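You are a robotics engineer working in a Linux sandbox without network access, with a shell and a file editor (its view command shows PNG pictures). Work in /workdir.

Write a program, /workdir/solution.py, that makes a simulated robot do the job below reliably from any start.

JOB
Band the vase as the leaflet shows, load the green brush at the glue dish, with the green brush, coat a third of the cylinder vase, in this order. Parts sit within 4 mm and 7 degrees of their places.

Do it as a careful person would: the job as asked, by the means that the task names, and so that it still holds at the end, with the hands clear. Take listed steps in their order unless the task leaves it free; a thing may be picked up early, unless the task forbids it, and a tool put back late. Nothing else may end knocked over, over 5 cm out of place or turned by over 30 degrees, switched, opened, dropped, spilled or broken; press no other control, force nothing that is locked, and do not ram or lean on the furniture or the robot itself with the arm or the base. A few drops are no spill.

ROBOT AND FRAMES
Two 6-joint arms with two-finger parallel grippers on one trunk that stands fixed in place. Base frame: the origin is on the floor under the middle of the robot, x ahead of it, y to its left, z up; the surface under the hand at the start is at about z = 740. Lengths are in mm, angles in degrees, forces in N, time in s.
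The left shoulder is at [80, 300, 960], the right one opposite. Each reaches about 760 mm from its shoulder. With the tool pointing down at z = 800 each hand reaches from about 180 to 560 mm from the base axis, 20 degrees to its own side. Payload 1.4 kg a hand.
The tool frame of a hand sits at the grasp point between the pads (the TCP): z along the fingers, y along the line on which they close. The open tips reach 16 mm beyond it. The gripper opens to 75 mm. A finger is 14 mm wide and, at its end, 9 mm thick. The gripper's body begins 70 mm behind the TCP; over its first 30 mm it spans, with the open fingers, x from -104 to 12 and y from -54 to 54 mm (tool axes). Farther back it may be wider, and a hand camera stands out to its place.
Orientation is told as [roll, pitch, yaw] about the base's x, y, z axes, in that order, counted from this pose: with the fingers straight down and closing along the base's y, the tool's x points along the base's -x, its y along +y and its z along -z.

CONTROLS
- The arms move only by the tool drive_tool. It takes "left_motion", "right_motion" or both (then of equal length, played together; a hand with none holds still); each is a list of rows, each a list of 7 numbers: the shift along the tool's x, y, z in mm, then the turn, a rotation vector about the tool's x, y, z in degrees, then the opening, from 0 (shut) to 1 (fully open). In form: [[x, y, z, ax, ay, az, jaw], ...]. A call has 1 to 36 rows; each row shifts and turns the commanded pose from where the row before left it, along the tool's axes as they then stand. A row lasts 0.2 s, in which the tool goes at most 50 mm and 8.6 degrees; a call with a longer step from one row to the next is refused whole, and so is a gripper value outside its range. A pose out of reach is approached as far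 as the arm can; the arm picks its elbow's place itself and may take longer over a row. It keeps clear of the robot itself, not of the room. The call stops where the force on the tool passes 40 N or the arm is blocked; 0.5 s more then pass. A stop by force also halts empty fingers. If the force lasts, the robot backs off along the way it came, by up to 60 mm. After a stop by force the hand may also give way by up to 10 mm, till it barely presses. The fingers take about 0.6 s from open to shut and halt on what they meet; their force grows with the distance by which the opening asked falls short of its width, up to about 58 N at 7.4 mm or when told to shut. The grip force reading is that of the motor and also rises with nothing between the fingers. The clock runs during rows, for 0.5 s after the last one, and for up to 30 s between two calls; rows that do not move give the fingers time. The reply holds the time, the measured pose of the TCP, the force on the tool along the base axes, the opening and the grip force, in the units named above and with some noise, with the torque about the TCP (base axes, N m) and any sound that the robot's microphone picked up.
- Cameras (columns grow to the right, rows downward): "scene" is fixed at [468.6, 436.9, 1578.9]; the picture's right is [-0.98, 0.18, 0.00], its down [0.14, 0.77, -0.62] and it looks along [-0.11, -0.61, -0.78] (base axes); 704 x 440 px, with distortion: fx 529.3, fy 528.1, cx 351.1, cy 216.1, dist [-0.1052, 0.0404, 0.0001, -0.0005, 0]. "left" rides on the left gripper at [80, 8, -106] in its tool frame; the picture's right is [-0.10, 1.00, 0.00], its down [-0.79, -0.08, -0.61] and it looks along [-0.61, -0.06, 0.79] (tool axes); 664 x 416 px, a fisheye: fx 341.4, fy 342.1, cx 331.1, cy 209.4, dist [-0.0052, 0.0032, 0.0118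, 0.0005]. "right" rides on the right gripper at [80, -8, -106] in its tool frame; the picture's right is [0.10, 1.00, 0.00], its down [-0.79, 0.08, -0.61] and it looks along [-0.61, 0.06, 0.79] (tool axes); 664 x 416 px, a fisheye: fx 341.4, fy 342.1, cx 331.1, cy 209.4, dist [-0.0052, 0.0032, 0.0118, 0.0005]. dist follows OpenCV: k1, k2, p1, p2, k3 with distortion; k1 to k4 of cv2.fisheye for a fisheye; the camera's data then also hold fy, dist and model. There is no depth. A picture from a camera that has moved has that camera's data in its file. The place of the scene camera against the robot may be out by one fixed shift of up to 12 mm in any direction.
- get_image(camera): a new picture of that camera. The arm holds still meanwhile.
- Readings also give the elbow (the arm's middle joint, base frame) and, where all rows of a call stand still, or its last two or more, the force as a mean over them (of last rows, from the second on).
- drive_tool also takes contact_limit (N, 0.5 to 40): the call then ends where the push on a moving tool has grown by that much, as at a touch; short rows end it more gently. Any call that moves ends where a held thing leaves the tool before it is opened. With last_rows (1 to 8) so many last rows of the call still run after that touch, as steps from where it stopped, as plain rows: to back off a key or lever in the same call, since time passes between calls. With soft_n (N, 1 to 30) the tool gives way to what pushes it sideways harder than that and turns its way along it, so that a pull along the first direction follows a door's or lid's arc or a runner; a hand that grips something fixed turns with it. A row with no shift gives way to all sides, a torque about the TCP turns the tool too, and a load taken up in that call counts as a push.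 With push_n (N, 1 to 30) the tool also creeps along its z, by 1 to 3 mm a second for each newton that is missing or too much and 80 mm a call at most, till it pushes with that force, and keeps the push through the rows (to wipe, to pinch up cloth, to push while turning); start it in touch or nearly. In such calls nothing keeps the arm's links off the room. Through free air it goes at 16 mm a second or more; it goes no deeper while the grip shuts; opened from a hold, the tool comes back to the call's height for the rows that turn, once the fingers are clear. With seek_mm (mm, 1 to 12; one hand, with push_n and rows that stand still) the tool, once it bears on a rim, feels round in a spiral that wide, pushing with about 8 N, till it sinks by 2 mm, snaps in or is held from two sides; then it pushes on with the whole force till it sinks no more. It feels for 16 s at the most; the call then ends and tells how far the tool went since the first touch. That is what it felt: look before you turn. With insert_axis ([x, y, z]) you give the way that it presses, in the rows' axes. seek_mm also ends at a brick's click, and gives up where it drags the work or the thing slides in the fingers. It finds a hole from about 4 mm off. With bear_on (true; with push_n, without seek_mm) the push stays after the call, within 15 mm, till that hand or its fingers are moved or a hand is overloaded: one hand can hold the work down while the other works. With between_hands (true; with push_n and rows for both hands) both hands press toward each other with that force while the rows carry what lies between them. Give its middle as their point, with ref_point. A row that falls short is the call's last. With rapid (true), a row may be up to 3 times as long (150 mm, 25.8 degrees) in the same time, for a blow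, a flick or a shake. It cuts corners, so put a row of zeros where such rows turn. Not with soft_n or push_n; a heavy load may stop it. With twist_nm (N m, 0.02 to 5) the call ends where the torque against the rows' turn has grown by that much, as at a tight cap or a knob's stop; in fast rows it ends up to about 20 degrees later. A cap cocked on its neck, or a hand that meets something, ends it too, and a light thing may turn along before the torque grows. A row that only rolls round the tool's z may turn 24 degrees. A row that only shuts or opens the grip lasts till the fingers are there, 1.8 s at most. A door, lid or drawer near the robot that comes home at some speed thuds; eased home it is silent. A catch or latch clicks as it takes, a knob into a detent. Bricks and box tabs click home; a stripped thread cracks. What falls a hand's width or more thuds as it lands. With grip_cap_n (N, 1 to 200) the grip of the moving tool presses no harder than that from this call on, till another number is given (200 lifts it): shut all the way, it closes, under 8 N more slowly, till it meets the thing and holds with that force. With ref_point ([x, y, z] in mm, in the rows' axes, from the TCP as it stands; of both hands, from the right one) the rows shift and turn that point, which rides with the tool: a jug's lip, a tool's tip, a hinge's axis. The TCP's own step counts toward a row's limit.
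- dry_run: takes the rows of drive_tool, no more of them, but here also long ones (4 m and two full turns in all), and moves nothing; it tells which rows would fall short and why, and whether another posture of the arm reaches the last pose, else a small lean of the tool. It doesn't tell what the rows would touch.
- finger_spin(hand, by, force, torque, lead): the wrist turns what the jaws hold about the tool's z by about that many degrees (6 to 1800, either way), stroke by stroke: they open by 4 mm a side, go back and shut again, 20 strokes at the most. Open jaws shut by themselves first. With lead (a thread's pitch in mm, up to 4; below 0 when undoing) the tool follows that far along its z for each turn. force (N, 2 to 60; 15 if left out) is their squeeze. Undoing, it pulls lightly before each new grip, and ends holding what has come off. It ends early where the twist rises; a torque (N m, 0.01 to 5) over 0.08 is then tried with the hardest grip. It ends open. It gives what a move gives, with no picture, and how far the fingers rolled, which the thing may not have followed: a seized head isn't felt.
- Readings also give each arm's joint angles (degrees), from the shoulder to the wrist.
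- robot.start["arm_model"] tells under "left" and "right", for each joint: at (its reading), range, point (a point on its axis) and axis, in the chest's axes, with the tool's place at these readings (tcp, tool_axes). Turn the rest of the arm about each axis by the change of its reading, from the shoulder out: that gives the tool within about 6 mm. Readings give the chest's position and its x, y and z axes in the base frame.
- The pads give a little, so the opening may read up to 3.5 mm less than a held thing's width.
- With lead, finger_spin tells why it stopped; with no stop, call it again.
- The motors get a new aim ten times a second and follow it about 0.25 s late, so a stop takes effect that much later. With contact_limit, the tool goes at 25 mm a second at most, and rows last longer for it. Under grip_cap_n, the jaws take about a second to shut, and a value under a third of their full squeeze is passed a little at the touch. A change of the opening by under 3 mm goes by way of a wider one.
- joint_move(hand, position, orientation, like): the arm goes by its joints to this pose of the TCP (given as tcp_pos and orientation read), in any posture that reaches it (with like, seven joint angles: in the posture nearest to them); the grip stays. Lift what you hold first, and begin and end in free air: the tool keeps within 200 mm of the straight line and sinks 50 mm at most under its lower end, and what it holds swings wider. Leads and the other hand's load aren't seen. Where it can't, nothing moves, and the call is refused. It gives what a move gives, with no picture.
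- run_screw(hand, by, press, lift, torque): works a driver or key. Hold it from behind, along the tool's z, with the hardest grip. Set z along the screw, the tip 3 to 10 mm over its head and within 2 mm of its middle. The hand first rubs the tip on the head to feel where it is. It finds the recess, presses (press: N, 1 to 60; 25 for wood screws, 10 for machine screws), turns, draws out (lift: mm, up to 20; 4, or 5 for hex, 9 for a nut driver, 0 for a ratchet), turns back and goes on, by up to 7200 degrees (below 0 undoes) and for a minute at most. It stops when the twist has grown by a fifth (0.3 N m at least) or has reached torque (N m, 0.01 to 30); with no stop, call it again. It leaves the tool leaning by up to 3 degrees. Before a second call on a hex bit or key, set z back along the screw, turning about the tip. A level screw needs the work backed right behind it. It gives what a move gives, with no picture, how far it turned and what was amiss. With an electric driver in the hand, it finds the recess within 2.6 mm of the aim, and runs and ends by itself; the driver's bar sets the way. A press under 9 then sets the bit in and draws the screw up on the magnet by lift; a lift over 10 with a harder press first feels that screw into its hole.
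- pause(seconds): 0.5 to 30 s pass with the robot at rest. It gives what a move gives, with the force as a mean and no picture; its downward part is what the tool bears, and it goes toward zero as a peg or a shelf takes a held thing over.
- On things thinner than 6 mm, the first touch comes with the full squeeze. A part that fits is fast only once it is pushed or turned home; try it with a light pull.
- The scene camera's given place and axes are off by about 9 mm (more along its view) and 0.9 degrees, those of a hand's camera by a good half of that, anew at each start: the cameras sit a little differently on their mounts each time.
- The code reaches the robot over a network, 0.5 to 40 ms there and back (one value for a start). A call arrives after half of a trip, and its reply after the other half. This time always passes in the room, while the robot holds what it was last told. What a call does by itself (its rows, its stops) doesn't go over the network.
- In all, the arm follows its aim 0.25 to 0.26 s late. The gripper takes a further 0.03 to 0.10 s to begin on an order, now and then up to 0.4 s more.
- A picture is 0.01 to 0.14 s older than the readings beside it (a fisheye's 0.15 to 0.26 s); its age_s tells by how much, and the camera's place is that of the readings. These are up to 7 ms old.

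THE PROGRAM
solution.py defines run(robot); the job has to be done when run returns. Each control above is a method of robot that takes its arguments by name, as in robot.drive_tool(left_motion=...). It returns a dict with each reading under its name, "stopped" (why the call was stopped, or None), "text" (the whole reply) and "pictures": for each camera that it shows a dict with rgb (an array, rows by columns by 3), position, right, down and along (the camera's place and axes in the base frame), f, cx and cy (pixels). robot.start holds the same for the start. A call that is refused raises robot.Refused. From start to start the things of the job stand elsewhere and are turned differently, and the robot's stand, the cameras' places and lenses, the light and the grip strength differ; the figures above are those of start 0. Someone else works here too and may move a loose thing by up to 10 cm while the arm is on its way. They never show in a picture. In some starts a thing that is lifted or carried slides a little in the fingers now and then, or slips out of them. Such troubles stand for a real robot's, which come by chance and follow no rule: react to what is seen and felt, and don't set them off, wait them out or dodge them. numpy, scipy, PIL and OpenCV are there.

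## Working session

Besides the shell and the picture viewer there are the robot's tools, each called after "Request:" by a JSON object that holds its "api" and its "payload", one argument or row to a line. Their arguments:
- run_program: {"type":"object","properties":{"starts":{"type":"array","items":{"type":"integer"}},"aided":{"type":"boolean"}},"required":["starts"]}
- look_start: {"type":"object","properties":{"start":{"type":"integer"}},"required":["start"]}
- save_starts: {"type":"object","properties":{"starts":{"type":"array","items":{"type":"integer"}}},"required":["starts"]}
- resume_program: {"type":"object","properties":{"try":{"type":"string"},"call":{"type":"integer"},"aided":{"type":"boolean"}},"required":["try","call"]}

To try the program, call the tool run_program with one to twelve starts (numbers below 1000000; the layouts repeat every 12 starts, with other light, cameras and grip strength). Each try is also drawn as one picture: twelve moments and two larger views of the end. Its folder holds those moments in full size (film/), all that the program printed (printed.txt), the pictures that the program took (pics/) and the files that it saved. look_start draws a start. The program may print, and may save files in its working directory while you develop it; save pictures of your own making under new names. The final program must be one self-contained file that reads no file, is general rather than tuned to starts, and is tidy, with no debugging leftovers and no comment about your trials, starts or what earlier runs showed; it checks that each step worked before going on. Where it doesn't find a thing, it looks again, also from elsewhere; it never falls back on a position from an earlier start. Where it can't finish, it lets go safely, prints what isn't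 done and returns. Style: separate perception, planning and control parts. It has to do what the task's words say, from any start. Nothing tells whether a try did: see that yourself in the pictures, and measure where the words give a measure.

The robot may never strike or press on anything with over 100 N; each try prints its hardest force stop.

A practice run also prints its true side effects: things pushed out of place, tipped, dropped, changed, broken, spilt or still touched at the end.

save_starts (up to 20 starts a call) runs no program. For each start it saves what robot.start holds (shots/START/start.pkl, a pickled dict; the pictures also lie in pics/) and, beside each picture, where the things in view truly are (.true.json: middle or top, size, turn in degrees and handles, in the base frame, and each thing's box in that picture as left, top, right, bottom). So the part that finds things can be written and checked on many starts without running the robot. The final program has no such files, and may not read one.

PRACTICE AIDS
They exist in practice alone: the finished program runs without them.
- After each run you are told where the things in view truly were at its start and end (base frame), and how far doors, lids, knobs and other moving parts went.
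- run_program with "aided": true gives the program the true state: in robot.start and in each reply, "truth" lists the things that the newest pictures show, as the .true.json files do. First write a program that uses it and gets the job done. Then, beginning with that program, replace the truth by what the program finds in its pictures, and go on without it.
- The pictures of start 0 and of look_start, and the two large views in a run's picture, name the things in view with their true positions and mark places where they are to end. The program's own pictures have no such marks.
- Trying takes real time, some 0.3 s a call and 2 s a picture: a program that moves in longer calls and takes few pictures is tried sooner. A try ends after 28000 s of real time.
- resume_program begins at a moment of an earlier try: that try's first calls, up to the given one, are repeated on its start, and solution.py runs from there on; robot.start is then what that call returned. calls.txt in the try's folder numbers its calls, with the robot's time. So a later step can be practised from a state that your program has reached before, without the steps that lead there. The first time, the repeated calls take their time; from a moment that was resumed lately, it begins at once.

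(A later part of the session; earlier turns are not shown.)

```bash
cd /workdir; wc -l src/*; ls runs | tail -14; grep -n Setback runs/038_start86/log.txt | head -30; echo; grep -n Setback runs/038_start88/log.txt | head -30
```

```text
    17 src/00_head.py
   105 src/10_geometry.py
    28 src/12_solids.py
   157 src/20_body.py
   273 src/30_view.py
   258 src/35_shapes.py
   157 src/36_search.py
   137 src/40_calibration.py
   221 src/45_scene.py
   120 src/50_room.py
    44 src/52_plans.py
   162 src/54_grasps.py
   253 src/56_brushwork.py
   152 src/60_control.py
   159 src/65_hands.py
   210 src/70_assembly.py
   248 src/80_coating.py
   110 src/90_run.py
  2811 total
036_start83
037_start73
038_start84
038_start85
038_start86
038_start87
038_start88
038_start89
038_start90
038_start91
038_start92
038_start93
038_start94
038_start95
449: 159  316.9 PRINT Setback in 'see that the brush has taken up glue': the brush has not taken up glue.
1535: 460  995.8 PRINT Setback in 'take the brush': the brush has slipped out of the fingers.
1590: 488 1076.2 PRINT Setback in 'take the brush': the brush is not where it was.
1636: 497 1104.7 PRINT Setback in 'take the brush': the brush is not where it was.
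1703: 524 1172.0 PRINT Setback in 'take the brush': the brush is not where it was.
1726: 539 1222.3 PRINT Setback in 'take the brush': something holds the left hand back.
1758: 551 1253.7 PRINT Setback in 'take the brush': the brush is not where it was.
1779: 563 1282.4 PRINT Setback in 'free the hands': the brush is not where it was.
2191: 673 1531.2 PRINT Setback in 'coat a third of the vase': the vase is not where it was.
2245: 708 1677.8 PRINT Setback in 'find the things': the wide band and the lipped band cannot be found.
2287: 746 1826.8 PRINT Setback in 'find the things': the wide band and the lipped band cannot be found.
2344: 754 1882.4 PRINT Setback in 'free the hands': the brush is not where it was.
2389: 792 2007.2 PRINT Setback in 'find the things': the wide band and the lipped band cannot be found.
2431: 830 2152.7 PRINT Setback in 'find the things': the wide band and the lipped band cannot be found.

401: 146  342.0 PRINT Setback in 'take the brush': the brush had to be laid down to be taken in another way.
467: 165  380.7 PRINT Setback in 'take the brush': the brush is not where it was.
763: 236  546.2 PRINT Setback in 'coat a third of the vase': the vase is not where it was.
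901: 271  664.9 PRINT Setback in 'find the things': the wide band cannot be found.
942: 291  718.3 PRINT Setback in 'find the things': the left arm stopped: stopped in row 12 (left hand): the held thing left the tool; the commanded pose is now the measured one.
1073: 328  838.8 PRINT Setback in 'find the things': the wide band and the brush cannot be found.
1202: 364  999.0 PRINT Setback in 'find the things': the wide band and the brush cannot be found.
1331: 400 1163.6 PRINT Setback in 'find the things': the wide band and the brush cannot be found.
1461: 436 1329.2 PRINT Setback in 'find the things': the wide band and the brush cannot be found.
1590: 473 1497.9 PRINT Setback in 'find the things': the wide band and the brush cannot be found.
1719: 509 1665.0 PRINT Setback in 'find the things': the wide band and the brush cannot be found.
1849: 545 1832.2 PRINT Setback in 'find the things': the wide band and the brush cannot be found.
1978: 581 2001.0 PRINT Setback in 'find the things': the wide band and the brush cannot be found.
2107: 617 2169.7 PRINT Setback in 'find the things': the wide band and the brush cannot be found.
```

```bash
cd /workdir; cat src/80_coating.py
```

```text
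# ======================================================================================
# The job: working with the brush
# ======================================================================================

PASSING_SPREAD = {HELPER: (0.5, 3.0, 4.0, 1.2, 4.0, 1.2), PAINTER: (4.0, 4.0, 4.0, 1.5, 3.0, 1.5)}
SIDE_VIEW_SPREAD = (3.0, 0.3, 5.0, 0.3, 4.0, 1.0)
CLOSE_UP_SPREAD = np.array([4.0, 4.0, 3.0, 0.5, 0.5, 0.0])
STROKES_PER_DIP, MOST_SWEEPS = 10, 3
MOST_REGRIPS = 4
SHARE_PER_LOAD, SHARE_WANTED = 0.27, 0.37
LEAST_USED_PER_STROKE, MOST_USED_PER_STROKE = 0.045, 0.13
TINT_OF_GLUE, FADING_PER_LOAD, FADING_WHEN_SPENT = 0.55, 0.172, 0.25


class Coat:
    """How far the coating has come. Glue does not show on the glass, so its share is reckoned from how the bristles fade."""

    def __init__(self):
        self.share, self.sweeps, self.harder = 0.0, 0, 0.0
        self.to_do, self.unreckoned = [], []
        self.strokes_left, self.dipped = 0, False
        self.dry = self.full = self.spent = None

    @property
    def finished(self):
        return self.share > SHARE_WANTED or (self.sweeps >= MOST_SWEEPS and not self.to_do and not self.unreckoned)

    def refill(self, tint):
        """Note the bristles' tint after a dip. Tells whether they have taken up glue."""
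        self.dipped = False
        if tint < (self.dry + TINT_OF_GLUE if None in (self.spent, self.full) else (self.spent + self.full) / 2 - 0.03):
            return False
        self.full, self.strokes_left = tint, STROKES_PER_DIP
        return True

    def forget_tints(self):
        """The next tint cannot be compared with the earlier ones, so the strokes since the last dip count as little as they may."""
        self.share += LEAST_USED_PER_STROKE * len(self.unreckoned) * SHARE_PER_LOAD * (self.sweeps == 1)
        self.full, self.spent, self.unreckoned, self.strokes_left = None, None, [], 0

    def reckon(self, tint):
        """Count the glue that has gone since the last dip. Stripes that cannot have got their part are to be brushed again."""
        if self.full is None:
            return
        fading = (self.full - tint) / (self.full - self.dry)
        used = float(np.clip(fading / FADING_PER_LOAD, 0, min(MOST_USED_PER_STROKE * len(self.unreckoned), 1)))
        self.share += used * SHARE_PER_LOAD
        if fading > FADING_WHEN_SPENT:
            self.to_do = self.unreckoned[-3:] + self.to_do
        elif self.sweeps == 1 and self.harder < 4 and used < 0.04 * (len(self.unreckoned) - 2):
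            self.to_do, self.harder = self.unreckoned + self.to_do, self.harder + 2.5
        self.spent, self.unreckoned = tint, []


class Painter(Builder):
    """Takes the brush, loads it, coats the vase and puts the brush back."""

    def __init__(self, robot):
        super().__init__(robot)
        self.coat, self.dip_height, self.regrips = Coat(), 3.0, 0
        self.brush_home = self.showing = self.examined_opening = None

    def has_pen_grip(self):
        return self.holder_of(BRUSH) == PAINTER and self.arms[PAINTER].grasp.for_painting

    def ready_to_paint(self):
        arm = self.arms[PAINTER]
        return self.has_pen_grip() and (sits_as_pen(arm.in_hand, arm.opening) or self.regrips >= MOST_REGRIPS)

    def pick_up_brush(self):
        """Take the brush across its handle, if possible so that the helper can pass it on."""
        self.park_both()
        middle = self.scene.places[BRUSH][:3, 3]
        view = self.look_at(min(HANDS, key=lambda hand: reach_from(hand, middle)), middle, 250, 60)
        self.confirm([view or self.look("scene")], BRUSH)
        place = self.scene.places[BRUSH]
        self.brush_home = place if self.brush_home is None else self.brush_home
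        grasps = cross_grasps(self.scene, HELPER, place, self.empty_space)
        passable = (grasp for grasp in grasps if plan_handover(grasp, pen_grasps(), self.empty_space))
        grasp = next(itertools.chain(passable, grasps), None) or next(iter(cross_grasps(self.scene, PAINTER, place, self.empty_space)), None)
        if grasp is None:
            raise Setback("no hand can take the brush")
        self.park(OTHER[grasp.hand])
        self.take(BRUSH, grasp)

    def lay_brush(self, places):
        hand = self.holder_of(BRUSH)
        arm = self.arms[hand]
        brush = plan_laying(self.empty_space(hand, opening=arm.grasp.opening), arm.in_hand, arm.grasp.opening, places)
        if brush is None:
            raise Setback("there is no place for the brush")
        self.park(OTHER[hand])
        self.go(hand, laying_pose(arm.in_hand, shifted(brush, LIFT * Z)))
        self.check_grip(hand, self.look(hand), must_see=False)
        self.slide(hand, laying_pose(arm.in_hand, shifted(brush, -1 * Z)), 30, free=False)
        self.release(hand)
        self.withdraw(hand, 70)
        self.confirm([self.look(hand)], BRUSH)

    def hand_over(self, giver, grasps):
        """Pass the brush to the other hand, which takes it in one of these grasps. Tells whether there was a way to do so."""
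        arm = self.arms[giver]
        plan = plan_handover(replace(arm.grasp, in_hand=arm.in_hand), grasps, self.empty_space)
        if plan is None:
            return False
        frame, grasp = plan
        self.park(grasp.hand)
        self.go(giver, frame @ inverse(arm.in_hand))
        self.check_grip(giver)
        self.scene.places[BRUSH] = self.tool(giver) @ arm.in_hand
        self.close_on(BRUSH, grasp, spread_about(self.tool(giver), PASSING_SPREAD[giver], self.scene.places[BRUSH]))
        arm.held = None
        arm.grip(arm.grasp.opening)
        self.withdraw(giver, arm.grasp.stand_off + 15)
        self.park(giver)
        self.check_grip(grasp.hand)
        return True

    def pass_to_helper(self, places):
        """Give the brush to the helper, if it can take it so that it could lay it on one of the first of some places."""
        for place in places[:7]:
            if self.hand_over(PAINTER, cross_grasps(self.scene, HELPER, place, self.empty_space, CENTRED, 3)):
                return

    def take_brush(self):
        """Bring the brush into the painter's grasp, by way of the helper's."""
        self.examined_opening, self.coat.strokes_left = None, 0
        if self.has_pen_grip():
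            self.regrips += 1
            self.pass_to_helper(brush_places(self.scene))
        elif self.holder_of(BRUSH) is None:
            self.coat.forget_tints()
            self.pick_up_brush()
        if self.holder_of(BRUSH) != HELPER or not self.hand_over(HELPER, pen_grasps()):
            self.lay_brush(brush_places(self.scene))
            raise Setback("the brush had to be laid down to be taken in another way")

    def put_brush_back(self):
        """Lay the brush where it was first found, or else as near to there as can be."""
        places = brush_places(self.scene, self.brush_home)
        if self.has_pen_grip() and len(self.arms[PAINTER].shunned) < 5:
            self.pass_to_helper(places)
        self.lay_brush(places)

    def tip(self, tool):
        return tool @ tip_frame(self.arms[PAINTER].in_hand)

    def grip_is_known(self):
        """Whether the brush sticks out as far as it was seen to. Its own hand's camera cannot tell, but its tapered handle does."""
        return self.examined_opening is not None and abs(self.arms[PAINTER].opening - self.examined_opening) < 1

    def examine(self):
        """Show the brush to the helper's camera, which sees from the side how it sits in the fingers. Gives the bristles' tint.

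        Tints are compared, so the same view is used again for as long as it serves."""
        arm = self.arms[PAINTER]
        self.park(HELPER)
        if self.showing is None:
            self.coat.forget_tints()
        showing, self.showing = self.showing or plan_showing(self.space(PAINTER), self.space(HELPER), arm.in_hand), None
        if showing is None:
            raise Setback("the brush cannot be shown to the other hand")
        self.go(PAINTER, showing[0] @ inverse(tip_frame(arm.in_hand)))
        self.check_grip(PAINTER)
        if not self.try_go(HELPER, showing[1:]):
            raise Setback(f"there is no clear way for the {HELPER} hand")
        seen = self.scene.from_aside(self.look(HELPER), arm.posture, BRUSH, arm.in_hand, SIDE_VIEW_SPREAD)
        tint = None if seen is None else bristle_tint(seen[0], self.tool(PAINTER) @ seen[1])
        if tint is None:
            raise Setback("the bristles are not to be seen")
        arm.in_hand, self.showing, self.examined_opening = seen[1], showing, arm.opening
        self.coat.dry = tint if self.coat.dry is None else self.coat.dry
        self.park(HELPER)
        self.check_grip(PAINTER)
        return tint

    def reckon(self):
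        self.coat.reckon(self.examine())

    def check_load(self):
        """See that the brush has taken up glue. It goes deeper next time if it has not."""
        if not self.coat.refill(self.examine()):
            self.dip_height = max(self.dip_height - 3, -6)
            raise Setback("the brush has not taken up glue")

    def dip(self):
        """Lower the bristles nearly to the floor of the dish. They go less deep next time if they have pushed it along."""
        arm = self.arms[PAINTER]
        tip = plan_dip(self.space(PAINTER), arm.in_hand, self.scene.places[DISH])
        if tip is None:
            raise Setback("the brush cannot reach into the dish")

        def tool_at(height):
            return shifted(self.scene.places[DISH] @ tip, height * Z) @ inverse(tip_frame(arm.in_hand))

        self.go(PAINTER, tool_at(ABOVE_DISH))
        view = self.look(PAINTER)
        self.confirm([view], DISH)
        self.check_grip(PAINTER, view)
        before = self.scene.places[DISH]
        for height in (DISH_HEIGHT + 6, 17):
            self.slide(PAINTER, tool_at(height), 40)
        self.slide(PAINTER, tool_at(self.dip_height), 40, free=False)
        arm.wait(5)
        self.coat.dipped = True
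        self.slide(PAINTER, tool_at(ABOVE_DISH), 50, free=False)
        if not self.scene.confirm([self.look(PAINTER)], DISH) or length(difference(self.scene.places[DISH], before)[:2]) > 3:
            self.dip_height = min(self.dip_height + 2, 5)

    def press_at(self, stroke, height, way_in):
        """Slide the tip to a height on the vase and press it on, till it has pushed the glass away or is held back by it."""
        vase = self.scene.places[VASE]
        for harder in (0, 3):
            aim = stroke.pressing(self.arms[PAINTER].in_hand, vase, height, self.coat.harder + harder)
            self.slide(PAINTER, [*way_in, aim], 40, free=False)
            aimed, reached = (length(local(vase, self.tip(tool)[:3, 3])[:2]) for tool in (aim, self.tool(PAINTER)))
            if reached < VASE.radius - 1.5 or reached > aimed + 6:
                return
            way_in = []

    def brush_stripe(self):
        """Brush the next stripe from top to bottom. Every other sweep round the vase runs between the stripes of the one before."""
        arm, coat = self.arms[PAINTER], self.coat
        if not coat.to_do:
            coat.to_do = plan_sweep(self.space(PAINTER), arm.in_hand, self.scene.places[VASE], coat.sweeps % 2 * STRIPE / 2)
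            coat.sweeps += 1
            if not coat.to_do:
                raise Setback("the brush cannot reach the vase")
        stroke = plan_stroke(self.space(PAINTER), arm.in_hand, self.scene.places[VASE], coat.to_do.pop(0))

        def way_out(height):
            return stroke.way_out(arm.in_hand, self.scene.places[VASE], height)

        if stroke.effort < math.inf:
            self.go(PAINTER, way_out(STROKE_TOP)[-1])
            view = self.look(PAINTER, learn=False)
            self.confirm([view], VASE, CLOSE_UP_SPREAD)
            self.check_grip(PAINTER, view)
        if stroke.effort < math.inf and self.ready_to_paint():
            coat.unreckoned.append(stroke.azimuth)
            coat.strokes_left -= 1
            self.press_at(stroke, STROKE_TOP, way_out(STROKE_TOP)[:1])
            self.press_at(stroke, STROKE_BOTTOM, [])
            self.slide(PAINTER, way_out(STROKE_BOTTOM), 70, free=False)
        if not coat.to_do:
            coat.strokes_left = 0
```

```bash
cd /workdir; cat src/45_scene.py src/90_run.py
```

```text
# ======================================================================================
# Perception: where the things are
# ======================================================================================

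SURE_MERIT = 4.3
FIRM_SUPPORT, SURE_SUPPORT, LEAST_SUPPORT, CLOSE_SUPPORT = 0.6, 0.42, 0.33, 0.27
LEVEL_SPREAD = np.array([3.0, 3.0, 0.8, 0.4, 0.4, 1.0])
ASLANT_SPREAD = np.array([3.0, 3.0, 2.0, 2.0, 2.0, 1.0])
LOOSE_SPREAD = np.array([4.0, 4.0, 4.0, 2.5, 2.5, 2.5])
GRIP_SPREAD = (2.5, 1.0, 2.5, 1.5, 4.0, 1.5)


def align_thing(views, kind, places, spread, rolls=(0,)):
    """The best match of a thing near its believed place; for the brush, of several turns about its length."""
    guesses = [places[kind] @ pose(turn(roll * X)) for roll in rolls]
    matches = [align(views, shape_among([kind], {**places, kind: guess}), guess, spread, 200) for guess in guesses]
    return max(matches, key=lambda match: match.evidence)


def slips(kind, in_hand, down, end_on):
    """Poses in the tool frame to which a held thing may have slid or turned. Seen end on, a slide cannot be told from a tilt."""
    axis = in_hand[:3, 2 if kind.radius else 0]
    shifts = [distance * axis for distance in ((-8, 8) if kind.radius else (-20, -10, 10, 20)) if not end_on]
    if kind is VASE:
        ways = [-axis] if angle_between(-axis, down) < 20 else [-axis, unit(down * (1, 0, 1))]
        shifts += [distance * way for distance in range(16, 57, 8) for way in ways]
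    pivots = [pose(turn(angle * Y)) @ in_hand for angle in (-24, -12, 12, 24)]
    rolls = [in_hand @ pose(turn(angle * X)) for angle in (-45, -30, -15, 15, 30, 45) if kind is BRUSH]
    return [shifted(in_hand, shift) for shift in shifts] + pivots + rolls


def anchored(view, shape, frame, spread):
    """A copy of a view that is placed by how it sees a shape with a known pose, and how well that was seen."""
    match, view = align([view], shape, frame, spread, 600), copy.copy(view)
    view.pose = frame @ inverse(match.pose) @ view.pose
    return view, match.support * (match.seen > 20)


class Scene:
    """The believed poses of the things that are at rest and not lost."""

    def __init__(self):
        self.calibration = Calibration()
        self.places = {}
        self.traces = {}
        self.seated = set()

    def lose(self, kind, place):
        self.places.pop(kind, None)
        self.seated.discard(kind)
        self.traces[kind] = place

    def lift(self, kind):
        """Note that a thing is no longer at rest, and give where it was."""
        self.lose(kind, self.places[kind])
        return self.traces[kind]

    def last_seen(self, kinds):
        """The place on the ground near which one of these things was last seen, or None."""
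        for kind in kinds:
            if kind in self.traces:
                return on_ground(self.calibration.board, self.traces[kind][None, :3, 3])[0]
        return None

    def ground(self):
        return [TABLE, BOARD_SOLIDS[0].at(self.calibration.board)]

    def solids(self, without=()):
        rests = [solid.at(self.calibration.board) for solid in BOARD_SOLIDS[1:]]
        return rests + [solid.at(place) for kind, place in self.places.items() if kind not in without for solid in kind.solids]

    def unexplored(self, missing):
        """Solids that cover all places where the missing things may stand."""
        heights = [kind.height + SEATS[VASE].rest * (kind is VASE and kind in self.traces) for kind in missing]
        solids = [block((-420, -200, 0), (320, 200, max(height, DISH_HEIGHT) + 5)) for height in heights]
        if LEAFLET in missing:
            solids.append(block((-330, -20, -200), (330, 320, 0)).at(pose(position=(0, 135, -8)) @ LEAFLET_SHEET))
        return [replace(solid.at(self.calibration.board), opaque=False) for solid in solids]

    def is_level(self, place):
        ground = on_ground(self.calibration.board, place[None, :3, 3])[0]
        return tilt_of(place) < 3.5 and abs(place[2, 3] - ground[2]) < 4.5

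    def levelled(self, place):
        ground = on_ground(self.calibration.board, place[None, :3, 3])[0]
        return flat_pose(*ground, heading(place[:3, 0]))

    def find(self, views, kinds):
        """Search the pictures for some things, and note those that are found beyond doubt."""
        board, found = self.calibration.board, []
        for kind in sorted(kinds, key=KINDS.index):
            leaflet = self.places.get(LEAFLET)
            matches = search(views, kind, *likely_poses(views, kind, board, leaflet))
            if kind is VASE and matches[0].merit < 1.4 * SURE_MERIT:
                matches += search(views, kind, toppled(board, leaflet), np.full(6, 4.0))
            if kind is BRUSH:
                matches = [align_thing(views, kind, {kind: matches[0].pose}, ASLANT_SPREAD, range(-75, 91, 15))]
            sure = [match for match in matches if match.merit > SURE_MERIT and match.support > SURE_SUPPORT]
            if kind is LEAFLET and sure:
                self.places[kind] = self.levelled(sure[0].pose)
            found += [(kind, match) for match in sure]
        for kind, match in sorted(found, key=lambda entry: -entry[1].support):
            taken = [other.middle(place) for other, place in self.places.items() if other.radius]
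            if kind not in self.places and all(length(kind.middle(match.pose) - middle) > 20 for middle in taken if kind.radius):
                self.places[kind] = match.pose
                self.confirm(views, kind)
        for kind, seat in SEATS.items():
            if kind in kinds and kind not in self.places and seat.base in self.tower():
                self.check_seat(views, kind, SURE_SUPPORT)

    def tower(self):
        """The pedestal and the parts that have been seen to sit on it."""
        return [kind for kind in (PEDESTAL, *SEATS) if kind in self.places and (kind is PEDESTAL or kind in self.seated)]

    def confirm(self, views, kind, spread=None):
        """Look for a thing at its believed place and correct that. A thing that is not there counts as lost."""
        group = self.tower() if kind in self.tower() else [kind]
        guess = before = self.places[group[0]]
        usual = LOOSE_SPREAD if kind is BRUSH else ASLANT_SPREAD
        if kind is not BRUSH and self.is_level(before):
            guess, usual = self.levelled(before), LEVEL_SPREAD
        match = align(views, shape_among(group, self.places), guess, usual if spread is None else spread, 500)
        there = match.support > LEAST_SUPPORT and match.seen > 20
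        for member in group:
            if there:
                self.places[member] = match.pose @ inverse(before) @ self.places[member]
            else:
                self.lift(member)
        return there

    def check_seat(self, views, kind, least_support=LEAST_SUPPORT):
        """See how a part that has been let go sits on its base. A part that is not there counts as lost."""
        seat, tower = SEATS[kind], self.tower()
        seated = self.places[seat.base] @ pose(position=seat.rest * Z)
        places = {**self.places, kind: seated}
        views = [anchored(view, shape_among(tower, places), places[PEDESTAL], (3, 3, 2, 0.6, 0.6, 0.5))[0] for view in views]
        best = align_thing(views, kind, places, (1, 1, 1, 1, 1, 0))
        higher = [seated @ pose(position=height * Z) for height in np.arange(7, seat.mouth - seat.rest + 4, 7)]
        rival = max((align_thing(views, kind, {**places, kind: guess}, (1.5, 1.5, 2, 2, 2, 0)) for guess in higher), key=lambda match: match.evidence)
        best = rival if rival.outdoes(best) else best
        self.lose(kind, seated)
        if best.support > least_support and best.seen > 15:
            off_seat = inverse(seated) @ best.pose
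            if max(off_seat[2, 3], length(off_seat[:2, 3])) < 2.5 + 1.5 * seat.slack and tilt_of(off_seat) < 5:
                self.seated.add(kind)
            self.places[kind] = seated if kind in self.seated else best.pose
        return kind in self.seated

    def in_hand(self, views, kind, tool, guess, spread):
        """A held thing's pose in the tool frame, or None where the pictures do not show it there."""
        def fit(in_hand):
            places = {**self.places, kind: tool @ in_hand}
            return align_thing(views, kind, places, spread_about(tool, spread, places[kind]))

        best = fit(guess)
        for _ in range(3):
            if best.support > FIRM_SUPPORT and kind is not VASE:
                break
            start = inverse(tool) @ best.pose if best.support > CLOSE_SUPPORT else guess
            rival = max(map(fit, slips(kind, start, -tool[2, :3], spread[2] == 0)), key=lambda match: match.evidence)
            if not rival.outdoes(best):
                break
            best = rival
        return inverse(tool) @ best.pose if best.support > CLOSE_SUPPORT and best.seen > 20 else None

    def from_aside(self, view, posture, kind, guess, spread):
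        """Another camera's view of a hand, placed by the fingers, and the held thing's pose in the tool frame; or None."""
        tool, deeper = self.calibration.tool(posture), copy.copy(view)
        deeper.open_to = view.open_to + 40
        placed, support = anchored(deeper, gripper_shape(posture.hand, posture.opening), tool, (5, 5, 5, 0.6, 0.6, 0.6))
        placed.open_to = view.open_to
        in_hand = self.in_hand([placed], kind, tool, guess, spread) if support > LEAST_SUPPORT else None
        return None if in_hand is None else (placed, in_hand)


def bristle_tint(view, brush):
    """The logarithm of blue over red on the flat of the bristles, which glue turns from yellow to pale blue; None where it is hidden."""
    bristles = carry(brush, box_points(range(86, 102), range(-5, 6), [0]))
    if view.sees(bristles).mean() < 0.9:
        return None
    red, _, blue = view.sample(view.rgb, view.project(bristles)).mean(axis=0) * view.white
    return math.log(blue / red)


class Approach:
    """Follows a held part and the mouth that it is to enter. Each camera compares the two for itself,
    so that the cameras' own places do not matter."""

    def __init__(self, scene, kind, in_hand):
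        self.scene, self.kind, self.seat = scene, kind, SEATS[kind]
        self.seen = {hand: (in_hand, scene.places[self.seat.base]) for hand in HANDS}

    def measure(self, views, tool, doubt):
        """From the part's foot to the mouth, and the turn that makes their axes parallel; or None."""
        base, offsets, weights, leans, lean_weights = self.seat.base, [], [], [], []
        for hand, view in views.items():
            in_hand, base_pose = self.seen[hand]
            shift = base_pose @ inverse(self.scene.places[base])
            places = {kind: shift @ self.scene.places[kind] for kind in self.scene.tower()} | {self.kind: tool @ in_hand}
            mouth = pose(position=carry(base_pose, self.seat.mouth * Z))
            priors = {self.kind: np.diag(np.square([doubt, doubt, doubt, 1.5, 1.5, 0])),
                      base: spread_about(mouth, (doubt, doubt, doubt, 0.4, 0.4, 0), base_pose)}
            part, target = (align_thing([view], kind, places, prior) for kind, prior in priors.items())
            if min(part.support, target.support) < LEAST_SUPPORT or min(part.seen, target.seen) < 15:
                continue
            self.seen[hand] = inverse(tool) @ part.pose, target.pose
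            foot, mouth = part.pose[:3, 3], carry(target.pose, self.seat.mouth * Z)
            along = (mouth - view.eye) / 140
            covariance = (part.covariance_at(foot, priors[self.kind] * 4) + target.covariance_at(mouth, priors[base] * 4)
                          + (0.04 * np.eye(3) + 0.5 * np.outer(along, along)) * (along @ along))
            offsets.append(mouth - foot)
            weights.append(np.linalg.inv(covariance))
            leans.append(turn_between(part.pose[:3, 2], target.pose[:3, 2]))
            lean_weights.append(np.outer(unit(along), unit(along)) + 0.25 * np.eye(3))
        return (weighted_mean(offsets, weights), weighted_mean(leans, lean_weights)) if offsets else None


def weighted_mean(vectors, weights):
    return np.linalg.solve(np.sum(weights, axis=0), np.einsum("kij,kj->i", weights, vectors))



# ======================================================================================
# The job: its steps in their order
# ======================================================================================

MOST_SETBACKS = 25


class Job(Painter):
    def __init__(self, robot):
        super().__init__(robot)
        self.inspected, self.setbacks = False, 0

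    def steps(self):
        """Each step's name, whether it is done, and what does it."""
        scene, coat, tower = self.scene, self.coat, self.scene.tower()
        standing = VASE in tower or PEDESTAL in tower and is_good_site(scene, scene.places[PEDESTAL])
        yield "find the things", not self.missing(), self.locate
        yield "stand the pedestal within reach", standing, lambda: self.build(self.move, PEDESTAL)
        for kind in SEATS:
            yield f"seat the {kind.name}", kind in tower, lambda kind=kind: self.build(self.seat, kind)
        yield "take the brush", coat.finished or self.ready_to_paint(), self.take_brush
        yield "see how much glue has gone on", coat.strokes_left > 0 or not coat.unreckoned, self.reckon
        yield "see that the brush has taken up glue", coat.finished or not coat.dipped, self.check_load
        yield "see how the brush sits in the fingers", coat.finished or self.grip_is_known(), self.examine
        yield "load the brush", coat.finished or coat.strokes_left > 0, self.dip
        yield "coat a third of the vase", coat.finished, self.brush_stripe
        yield "put the brush back", self.holder_of(BRUSH) is None, self.put_brush_back
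        yield "check the banded vase", self.inspected, self.inspect

    def build(self, action, kind):
        """Do a step of the assembly, which needs free hands."""
        self.inspected = False
        self.put_away(keep=kind if kind is not PEDESTAL else None)
        action(kind)

    def put_away(self, keep=None):
        for hand, arm in self.arms.items():
            if arm.held is BRUSH:
                self.put_brush_back()
            elif arm.held not in (None, keep):
                self.set_down(hand, free_sites(self.scene, arm.held, self.tool(hand))[:30:3])

    def inspect(self):
        """See that the vase and its bands still sit as they should."""
        self.park_both()
        views = [self.look_at(HELPER, VASE.middle(self.scene.places[VASE]), 280, 25) or self.look("scene")]
        self.confirm(views, PEDESTAL)
        for kind in (WIDE_BAND, LIPPED_BAND):
            if not self.scene.check_seat(views, kind):
                raise Setback(f"the {kind.name} does not sit in its place")
        self.inspected = True

    def recover(self):
        """After a setback: note what has left the fingers, and get the hands clear."""
        for hand, arm in self.arms.items():
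            arm.shunned.append(arm.goal)
            with contextlib.suppress(Setback):
                arm.wait()
            if arm.held is not None and not arm.grasp.holds_at(arm.opening):
                self.scene.lose(arm.held, self.tool(hand) @ arm.in_hand)
                arm.held = None
            self.scene.places.pop(arm.held, None)
        for hand, arm in self.arms.items():
            with contextlib.suppress(Setback):
                if arm.held is None and arm.jaw == 0:
                    arm.grip(arm.grasp.opening)
                self.back_out(hand)

    def attempt(self, name, action):
        """Do a step and tell whether it has worked."""
        try:
            action()
        except Setback as setback:
            print(f"Setback in '{name}': {setback}.")
            self.setbacks += 1
            self.recover()
            return False
        return True

    def work(self):
        """Do the first step that is not done, again and again. After three setbacks in a row, what is held is taken afresh."""
        while self.setbacks < MOST_SETBACKS:
            name, action = next(((name, action) for name, done, action in self.steps() if not done), (None, None))
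            if action is None:
                break
            if not self.attempt(name, action):
                if len(self.arms[PAINTER].shunned) % 3 == 0:
                    self.attempt("free the hands", self.put_away)
            elif action != self.locate:
                for arm in self.arms.values():
                    arm.shunned.clear()
        self.finish()

    def finish(self):
        """Let go of what is still held, get the hands clear and say how the job stands."""
        undone = [name for name, done, _ in self.steps() if not done]
        for name, action in (("free the hands", self.put_away), ("get the hands clear", self.park_both)):
            if not any(self.attempt(name, action) for _ in range(6)):
                undone.append(name)
        if not undone and self.coat.share < 1 / 3:
            undone.append("coat a third of the vase")
        print("Not done: " + "; ".join(undone) + "." if undone else "The vase is banded and coated, and the brush is back.")
        print(f"By the glue that has left the bristles, about {self.coat.share:.0%} of the vase is coated.")


def run(robot):
    job = Job(robot)
    job.begin()
    job.work()
```

```bash
cd /workdir; cat src/65_hands.py src/70_assembly.py
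```

```text
# ======================================================================================
# Control: both arms and the cameras
# ======================================================================================

class Worker:
    """Looks, and moves the arms through the scene."""

    def __init__(self, robot):
        self.robot, self.scene = robot, Scene()
        self.calibration = self.scene.calibration
        listeners = []
        self.arms = {hand: Arm(robot, hand, listeners) for hand in HANDS}

    def tool(self, hand):
        return self.calibration.tool(self.arms[hand].posture)

    def missing(self):
        held = [arm.held for arm in self.arms.values()]
        return [kind for kind in KINDS if kind not in self.scene.places and kind not in held]

    def on_tool(self, hand):
        arm = self.arms[hand]
        held = [] if arm.held is None else [carry_balls(arm.in_hand, arm.held.balls)]
        return np.vstack([hand_balls(hand, arm.opening), *held])

    def space(self, hand, without=()):
        other = OTHER[hand]
        other_arm = body_balls(self.calibration.frames(other, self.arms[other].joints), self.on_tool(other))
        solids = self.scene.solids(without) + self.scene.unexplored(self.missing())
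        return Space(self.calibration, hand, self.on_tool(hand), self.scene.ground(), solids, other_arm, self.arms[hand].shunned)

    def empty_space(self, hand, without=(), opening=FULL_OPENING):
        """The room for a hand that is open and empty, once the other one is parked."""
        other = OTHER[hand]
        parked = body_balls(link_frames(other, solve_joints(other, parking_pose(other))), hand_balls(other, FULL_OPENING))
        return replace(self.space(hand, without), on_tool=hand_balls(hand, opening), other_arm=parked)

    def view_of(self, picture, camera):
        """A picture, placed as well as is known, with the robot's own body marked in it."""
        view = View(picture)
        view.posture = self.arms[camera].posture if camera in HANDS else None
        view.pose = self.calibration.camera(view)[0]
        for hand, arm in self.arms.items():
            if hand == camera:
                for hull in gripper_hulls(hand, arm.opening):
                    view.hide(carry(self.tool(hand), hull))
            else:
                view.hide_behind_balls(body_balls(self.calibration.frames(hand, arm.joints), hand_balls(hand, arm.opening)))
        view.hide_behind_boxes([solid for solid in TRUNK if not solid.round])
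        return view

    def look(self, camera, learn=True):
        """A new view. What it shows of the board improves the calibration, unless that is to hold still."""
        view = self.view_of(self.robot.get_image(camera=camera)["pictures"][camera], camera)
        if learn and self.calibration.board_settled:
            self.calibration.learn(view)
        return view

    def try_go(self, hand, postures):
        """Go to the first of some postures to which there is a clear way."""
        space = self.space(hand)
        for joints in itertools.islice(postures, 5):
            path = None if joints is None else space.route(self.arms[hand].angles, joints)
            if path is not None:
                self.arms[hand].follow(path)
                return True
        return False

    def go(self, hand, tool):
        if not self.try_go(hand, [self.calibration.joints_for(hand, tool, slack=1.5)]):
            raise Setback(f"there is no clear way for the {hand} hand")

    def slide(self, hand, tool, speed=50.0, free=True):
        """Move the tool in a straight line, to one pose or through several."""
        path, space = [self.arms[hand].angles], self.space(hand)
        for corner in np.reshape(tool, (-1, 4, 4)):
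            leg = space.line(path[-1], corner, 3)
            if leg is None:
                raise Setback(f"the {hand} hand cannot reach that far")
            path.extend(leg[1:])
        self.arms[hand].follow(np.array(path), speed, free)

    def reach(self, hand, tool):
        """Slide to a pose, and once more if the joints have stuck short of it."""
        for speed, free, good_enough in ((40, True, 3.2), (20, False, 9.0)):
            self.slide(hand, tool, speed, free)
            if length(difference(self.tool(hand), tool)[:3]) < good_enough:
                return
        raise Setback(f"something holds the {hand} hand back")

    def withdraw(self, hand, distance):
        """Draw a hand back along its fingers, as far as it can up to a distance."""
        space, arm = self.space(hand), self.arms[hand]
        for share in (1.0, 0.7, 0.4):
            path = space.line(arm.angles, backed_off(self.tool(hand), share * distance))
            if path is not None and space.clearance(path[-1]) > min(space.clearance(path[0]), 5):
                return arm.follow(path, 80)

    def back_out(self, hand):
        """Take a hand that is near something straight away from it. A part may be on its seat, so it only goes up."""
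        space, arm, tool = self.space(hand), self.arms[hand], self.tool(hand)
        gap = space.clearance(arm.angles)
        ways = [Z] if arm.held in (PEDESTAL, *SEATS) else [-tool[:3, 2], Z]
        for way, distance in itertools.product(ways, (90, 130, 50)):
            path = space.line(arm.angles, shifted(tool, distance * way))
            if gap < 20 and path is not None and space.clearance(path[-1]) > max(gap + 3, -5 if arm.held else -math.inf):
                return arm.follow(path, 70)

    def is_parked(self, hand):
        return length(difference(self.tool(hand), parking_pose(hand))[:3]) < 25

    def park(self, hand):
        if not self.is_parked(hand):
            self.go(hand, parking_pose(hand))

    def park_both(self):
        """Park the hands in whichever order leaves them a way."""
        with contextlib.suppress(Setback):
            self.park("left")
        self.park("right")
        self.park("left")

    def look_at(self, hand, point, distance, elevation):
        """A view of a point from about this distance and height, or None where the hand cannot get one."""
        return self.look(hand) if self.try_go(hand, viewpoints(self.space(hand), point, distance, elevation)) else None

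    def descent(self, hand, point):
        """How a point on the tool moves per degree of each joint, and per mm that the shoulder alone lowers it."""
        slopes = joint_jacobian(self.calibration.frames(hand, self.arms[hand].joints), point)[:3]
        return slopes, slopes[:, SHOULDER] / -slopes[2, SHOULDER]

    def nudge(self, hand, point, shift, within):
        """Shift a point on the tool sideways, by tenths of a mm, counted across the way that it will descend."""
        arm = self.arms[hand]
        on_tool, goal = local(self.tool(hand), point), point + shift
        slopes, downward = self.descent(hand, point)
        across = np.c_[np.eye(2), downward[:2]]
        pairs = ([3, 4], [2, 4], [3, 0], [2, 0])
        joints = next((pair for pair in pairs if np.linalg.svd(across @ slopes[:, pair])[1][-1] > 1.3), pairs[-1])
        trim = np.zeros(2)
        for _ in range(3):
            miss = across @ (goal - carry(self.tool(hand), on_tool))
            if length(miss) < within:
                break
            angles = arm.angles[joints] + np.linalg.solve(across @ slopes[:, joints], miss)
            arm.wiggle(joints, angles + trim)
            trim += 0.6 * (angles - arm.angles[joints])

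    def lower(self, hand, point, distance):
        """Lower a point on the tool by the shoulder alone, till it is there or meets something. Tells how far it went."""
        on_tool, travel = local(self.tool(hand), point), 0.0
        for _ in range(3):
            self.arms[hand].turn_shoulder((travel - distance) / self.descent(hand, point)[0][2, SHOULDER])
            before, travel = travel, point[2] - carry(self.tool(hand), on_tool)[2]
            if (distance - travel) * np.sign(distance) < 3 or abs(travel - before) < 1.5:
                break
        return travel



# ======================================================================================
# The job: finding the things and putting the vase together
# ======================================================================================

LAST_GAP, FIRST_DEPTH = 10.0, 12.0


class Builder(Worker):
    """Finds things, takes them and seats them."""

    def begin(self):
        """Learn how the cameras sit, clear the view and find the board roughly."""
        pictures = self.robot.start["pictures"]
        for hand, arm in self.arms.items():
            self.calibration.find_mount(View(pictures[hand]), arm.posture)
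        views = [self.view_of(picture, camera) for camera, picture in pictures.items()]
        for hand in HANDS:
            with contextlib.suppress(Setback):
                self.slide(hand, parking_pose(hand), 200)
        self.calibration.expect_board(views + [self.look("scene")])

    def locate(self):
        """Look around, round by round, until no thing is missing."""
        views = []
        for looks in lookouts(self.calibration.board, self.scene.last_seen(self.missing())):
            for hand, point, distance, elevation in looks:
                self.park(OTHER[hand])
                views.append(self.look_at(hand, point, distance, elevation))
            self.park(hand)
            views = [view for view in views if view is not None] + [self.look("scene")]
            if not self.calibration.board_settled or sum(map(self.calibration.revise, views)) < 2:
                self.calibration.settle_board(views)
                for view in views:
                    self.calibration.revise(view)
            self.scene.find(views, self.missing())
            if not self.missing():
                return
        raise Setback("the " + " and the ".join(kind.name for kind in self.missing()) + " cannot be found")

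    def confirm(self, views, kind, spread=None):
        if not self.scene.confirm(views, kind, spread):
            raise Setback(f"the {kind.name} is not where it was")

    def holder_of(self, kind):
        return next((hand for hand, arm in self.arms.items() if arm.held is kind), None)

    def close_on(self, kind, grasp, spread=None):
        """Come up to a thing, looking on the way, and grip it."""
        hand, arm = grasp.hand, self.arms[grasp.hand]

        def aim():
            return self.scene.places[kind] @ inverse(grasp.in_hand)

        arm.grasp = grasp
        arm.grip(grasp.opening)
        self.go(hand, backed_off(aim(), grasp.stand_off))
        self.confirm([self.look(hand)], kind, spread)
        self.slide(hand, backed_off(aim(), 0.55 * grasp.stand_off), 60)
        self.confirm([self.look(hand)], kind, spread)
        self.reach(hand, aim())
        arm.grip(0)
        place = self.scene.lift(kind)
        if not grasp.holds_at(arm.opening):
            raise Setback(f"the fingers have not closed on the {kind.name}")
        arm.held, arm.in_hand = kind, squared(kind, inverse(self.tool(hand)) @ place, grasp)

    def take(self, kind, grasp):
        """Grip a thing and lift it. A part that slides far through the fingers is let down again."""
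        hand, arm = grasp.hand, self.arms[grasp.hand]
        self.close_on(kind, grasp)
        gripped, place = arm.in_hand, self.tool(hand) @ arm.in_hand
        self.slide(hand, shifted(self.tool(hand), LIFT * Z), free=False)
        self.check_grip(hand)
        if kind.radius and slip_between(gripped, arm.in_hand)[0] > 15:
            self.slide(hand, shifted(place, -2 * Z) @ inverse(arm.in_hand), 25, free=False)
            self.release(hand)
            self.withdraw(hand, grasp.stand_off)
            raise Setback(f"the {kind.name} has slid through the fingers")

    def check_grip(self, hand, view=None, must_see=True):
        """Feel that a thing is still held, and see how it sits in the fingers."""
        arm = self.arms[hand]
        if not arm.grasp.holds_at(arm.opening):
            raise Setback(f"the {arm.held.name} has slipped out of the fingers")
        in_hand = self.scene.in_hand([view or self.look(hand, learn=False)], arm.held, self.tool(hand), arm.in_hand, arm.grasp.spread)
        if in_hand is not None:
            arm.in_hand = in_hand
        elif must_see:
            raise Setback(f"the {arm.held.name} does not sit in the fingers as it should")

    def release(self, hand):
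        """Open the fingers, and believe the thing to stay where it is."""
        arm = self.arms[hand]
        self.scene.places[arm.held] = self.tool(hand) @ arm.in_hand
        arm.held = None
        arm.grip(arm.grasp.opening)

    def fetch(self, kind):
        """Take a part so that it can be seated, after moving it first if it lies too awkwardly."""
        for moved in (False, True):
            self.park_both()
            grasp = plan_grasp(self.scene, kind, self.scene.places[kind], clasps(kind), self.empty_space)
            if grasp is not None:
                return self.take(kind, grasp)
            if not moved:
                self.move(kind)
        raise Setback(f"no hand can take the {kind.name}")

    def move(self, kind):
        """Stand a round thing on a better place."""
        self.park_both()
        plan = plan_move(self.scene, kind, self.empty_space)
        if plan is None:
            raise Setback(f"no hand can move the {kind.name} to a better place")
        grasp, site = plan
        self.take(kind, grasp)
        self.set_down(grasp.hand, [site])

    def set_down(self, hand, sites):
        """Stand a held round thing on the first of some level places that will do."""
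        arm = self.arms[hand]
        kind, space = arm.held, self.empty_space(hand, opening=arm.grasp.opening)
        for site in sites:
            effort, spin = best_arrival(space, kind, arm.in_hand, site, 0)
            if effort < math.inf:
                break
        else:
            raise Setback(f"the {kind.name} cannot be set down")
        self.park(OTHER[hand])
        self.go(hand, shifted(spun(site, spin), hover_of(kind) * Z) @ inverse(arm.in_hand))
        self.check_grip(hand, must_see=False)
        self.slide(hand, shifted(spun(site, spin), -3 * Z) @ inverse(arm.in_hand), 25, free=False)
        self.release(hand)
        self.scene.places[kind] = self.scene.levelled(self.scene.places[kind])
        self.withdraw(hand, 80)
        self.confirm([self.look(hand)], kind)

    def watch(self, hand, point, tools):
        """Have a hand look at a point from the side, out of the way of some poses of the other hand."""
        space, other = self.space(hand), self.space(OTHER[hand])
        busy = [replace(space, other_arm=other.balls_at(joints)) for joints in map(other.joints_for, tools) if joints is not None]
        aside = (joints for joints in viewpoints(space, point, 230, 20) if all(each.clearance(joints) > 32 for each in busy))
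        if not self.try_go(hand, aside):
            raise Setback(f"the {hand} hand finds no place to watch from")
        return self.look(hand)

    def line_up(self, hand, approach, aside):
        """Bring a held part square over its seat, or as far aside of it as asked. Gives its foot and the gap that is left."""
        doubt = 4.0
        for _ in range(8):
            measured = approach.measure({camera: self.look(camera, learn=False) for camera in HANDS}, self.tool(hand), doubt)
            if measured is None:
                raise Setback(f"the {approach.kind.name} and its seat are not both to be seen")
            (offset, lean), doubt = measured, 2.0
            self.arms[hand].in_hand = approach.seen[hand][0]
            part = self.tool(hand) @ self.arms[hand].in_hand
            foot, gap = part[:3, 3], -offset[2]
            downward = self.descent(hand, foot)[1]
            miss = offset + aside - gap * downward
            if length(lean) > 2.0 or length(miss) > 4.0 or not 4 < gap < 18:
                self.slide(hand, nudged(part, np.r_[offset + aside - LAST_GAP * downward, lean]) @ inverse(part) @ self.tool(hand), 25)
            elif length(miss) > approach.seat.slack:
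                self.nudge(hand, foot, miss, 0.6 * approach.seat.slack)
            else:
                break
        return foot, gap

    def insert(self, hand, approach):
        """Lower a part into the mouth of its seat, trying a little to each side if it stands on the rim. Gives its depth."""
        outward = direction(bearing_from(hand, self.tool(hand)[:3, 3]))
        for aside in (0 * Z, 0 * Z, outward, -outward, np.cross(Z, outward), np.cross(outward, Z)):
            foot, gap = self.line_up(hand, approach, aside * approach.seat.slack)
            travel = self.lower(hand, foot, gap + FIRST_DEPTH)
            if travel > gap + 5.5:
                return travel - gap
            self.lower(hand, foot - travel * Z, -LAST_GAP)
        raise Setback(f"the {approach.kind.name} does not go into its seat")

    def seat(self, kind):
        """Put a part on its base, under the eyes of both hands."""
        if self.holder_of(kind) is None:
            self.fetch(kind)
        hand, seat = self.holder_of(kind), SEATS[kind]
        arm, watcher = self.arms[hand], OTHER[hand]
        mouth, depth = seat_of(self.scene, kind, arm.in_hand)
        effort, spin = best_arrival(self.empty_space(hand, [VASE]), kind, arm.in_hand, mouth, depth)
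        if effort == math.inf:
            self.set_down(hand, free_sites(self.scene, kind, mouth)[:30:3])
            raise Setback(f"the {kind.name} cannot be brought to its seat in this grip")

        def tool_at(height):
            return spun(self.scene.places[seat.base], spin) @ pose(position=(seat.mouth + height) * Z) @ inverse(arm.in_hand)

        planned = arm.in_hand
        self.park(watcher)
        self.go(hand, tool_at(hover_of(kind)))
        self.check_grip(hand)
        if np.any(slip_between(planned, arm.in_hand) > (8, 6)):
            raise Setback(f"the {kind.name} has shifted in the fingers")
        self.confirm([self.watch(watcher, mouth[:3, 3], [tool_at(-depth), backed_off(tool_at(-depth), 80)])], seat.base)
        entered = self.insert(hand, Approach(self.scene, kind, arm.in_hand))
        home = depth + (2 if depth >= seat.mouth - seat.rest else 0)
        self.slide(hand, shifted(self.tool(hand), (entered - home) * mouth[:3, 2]), 30, free=False)
        self.release(hand)
        self.withdraw(hand, 85)
        views = [self.look(hand), self.look_at(watcher, carry(self.scene.places[seat.base], (seat.rest + 15) * Z), 240, 25)]
        if not self.scene.check_seat([view for view in views if view], kind):
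            raise Setback(f"the {kind.name} does not sit in its place")
```

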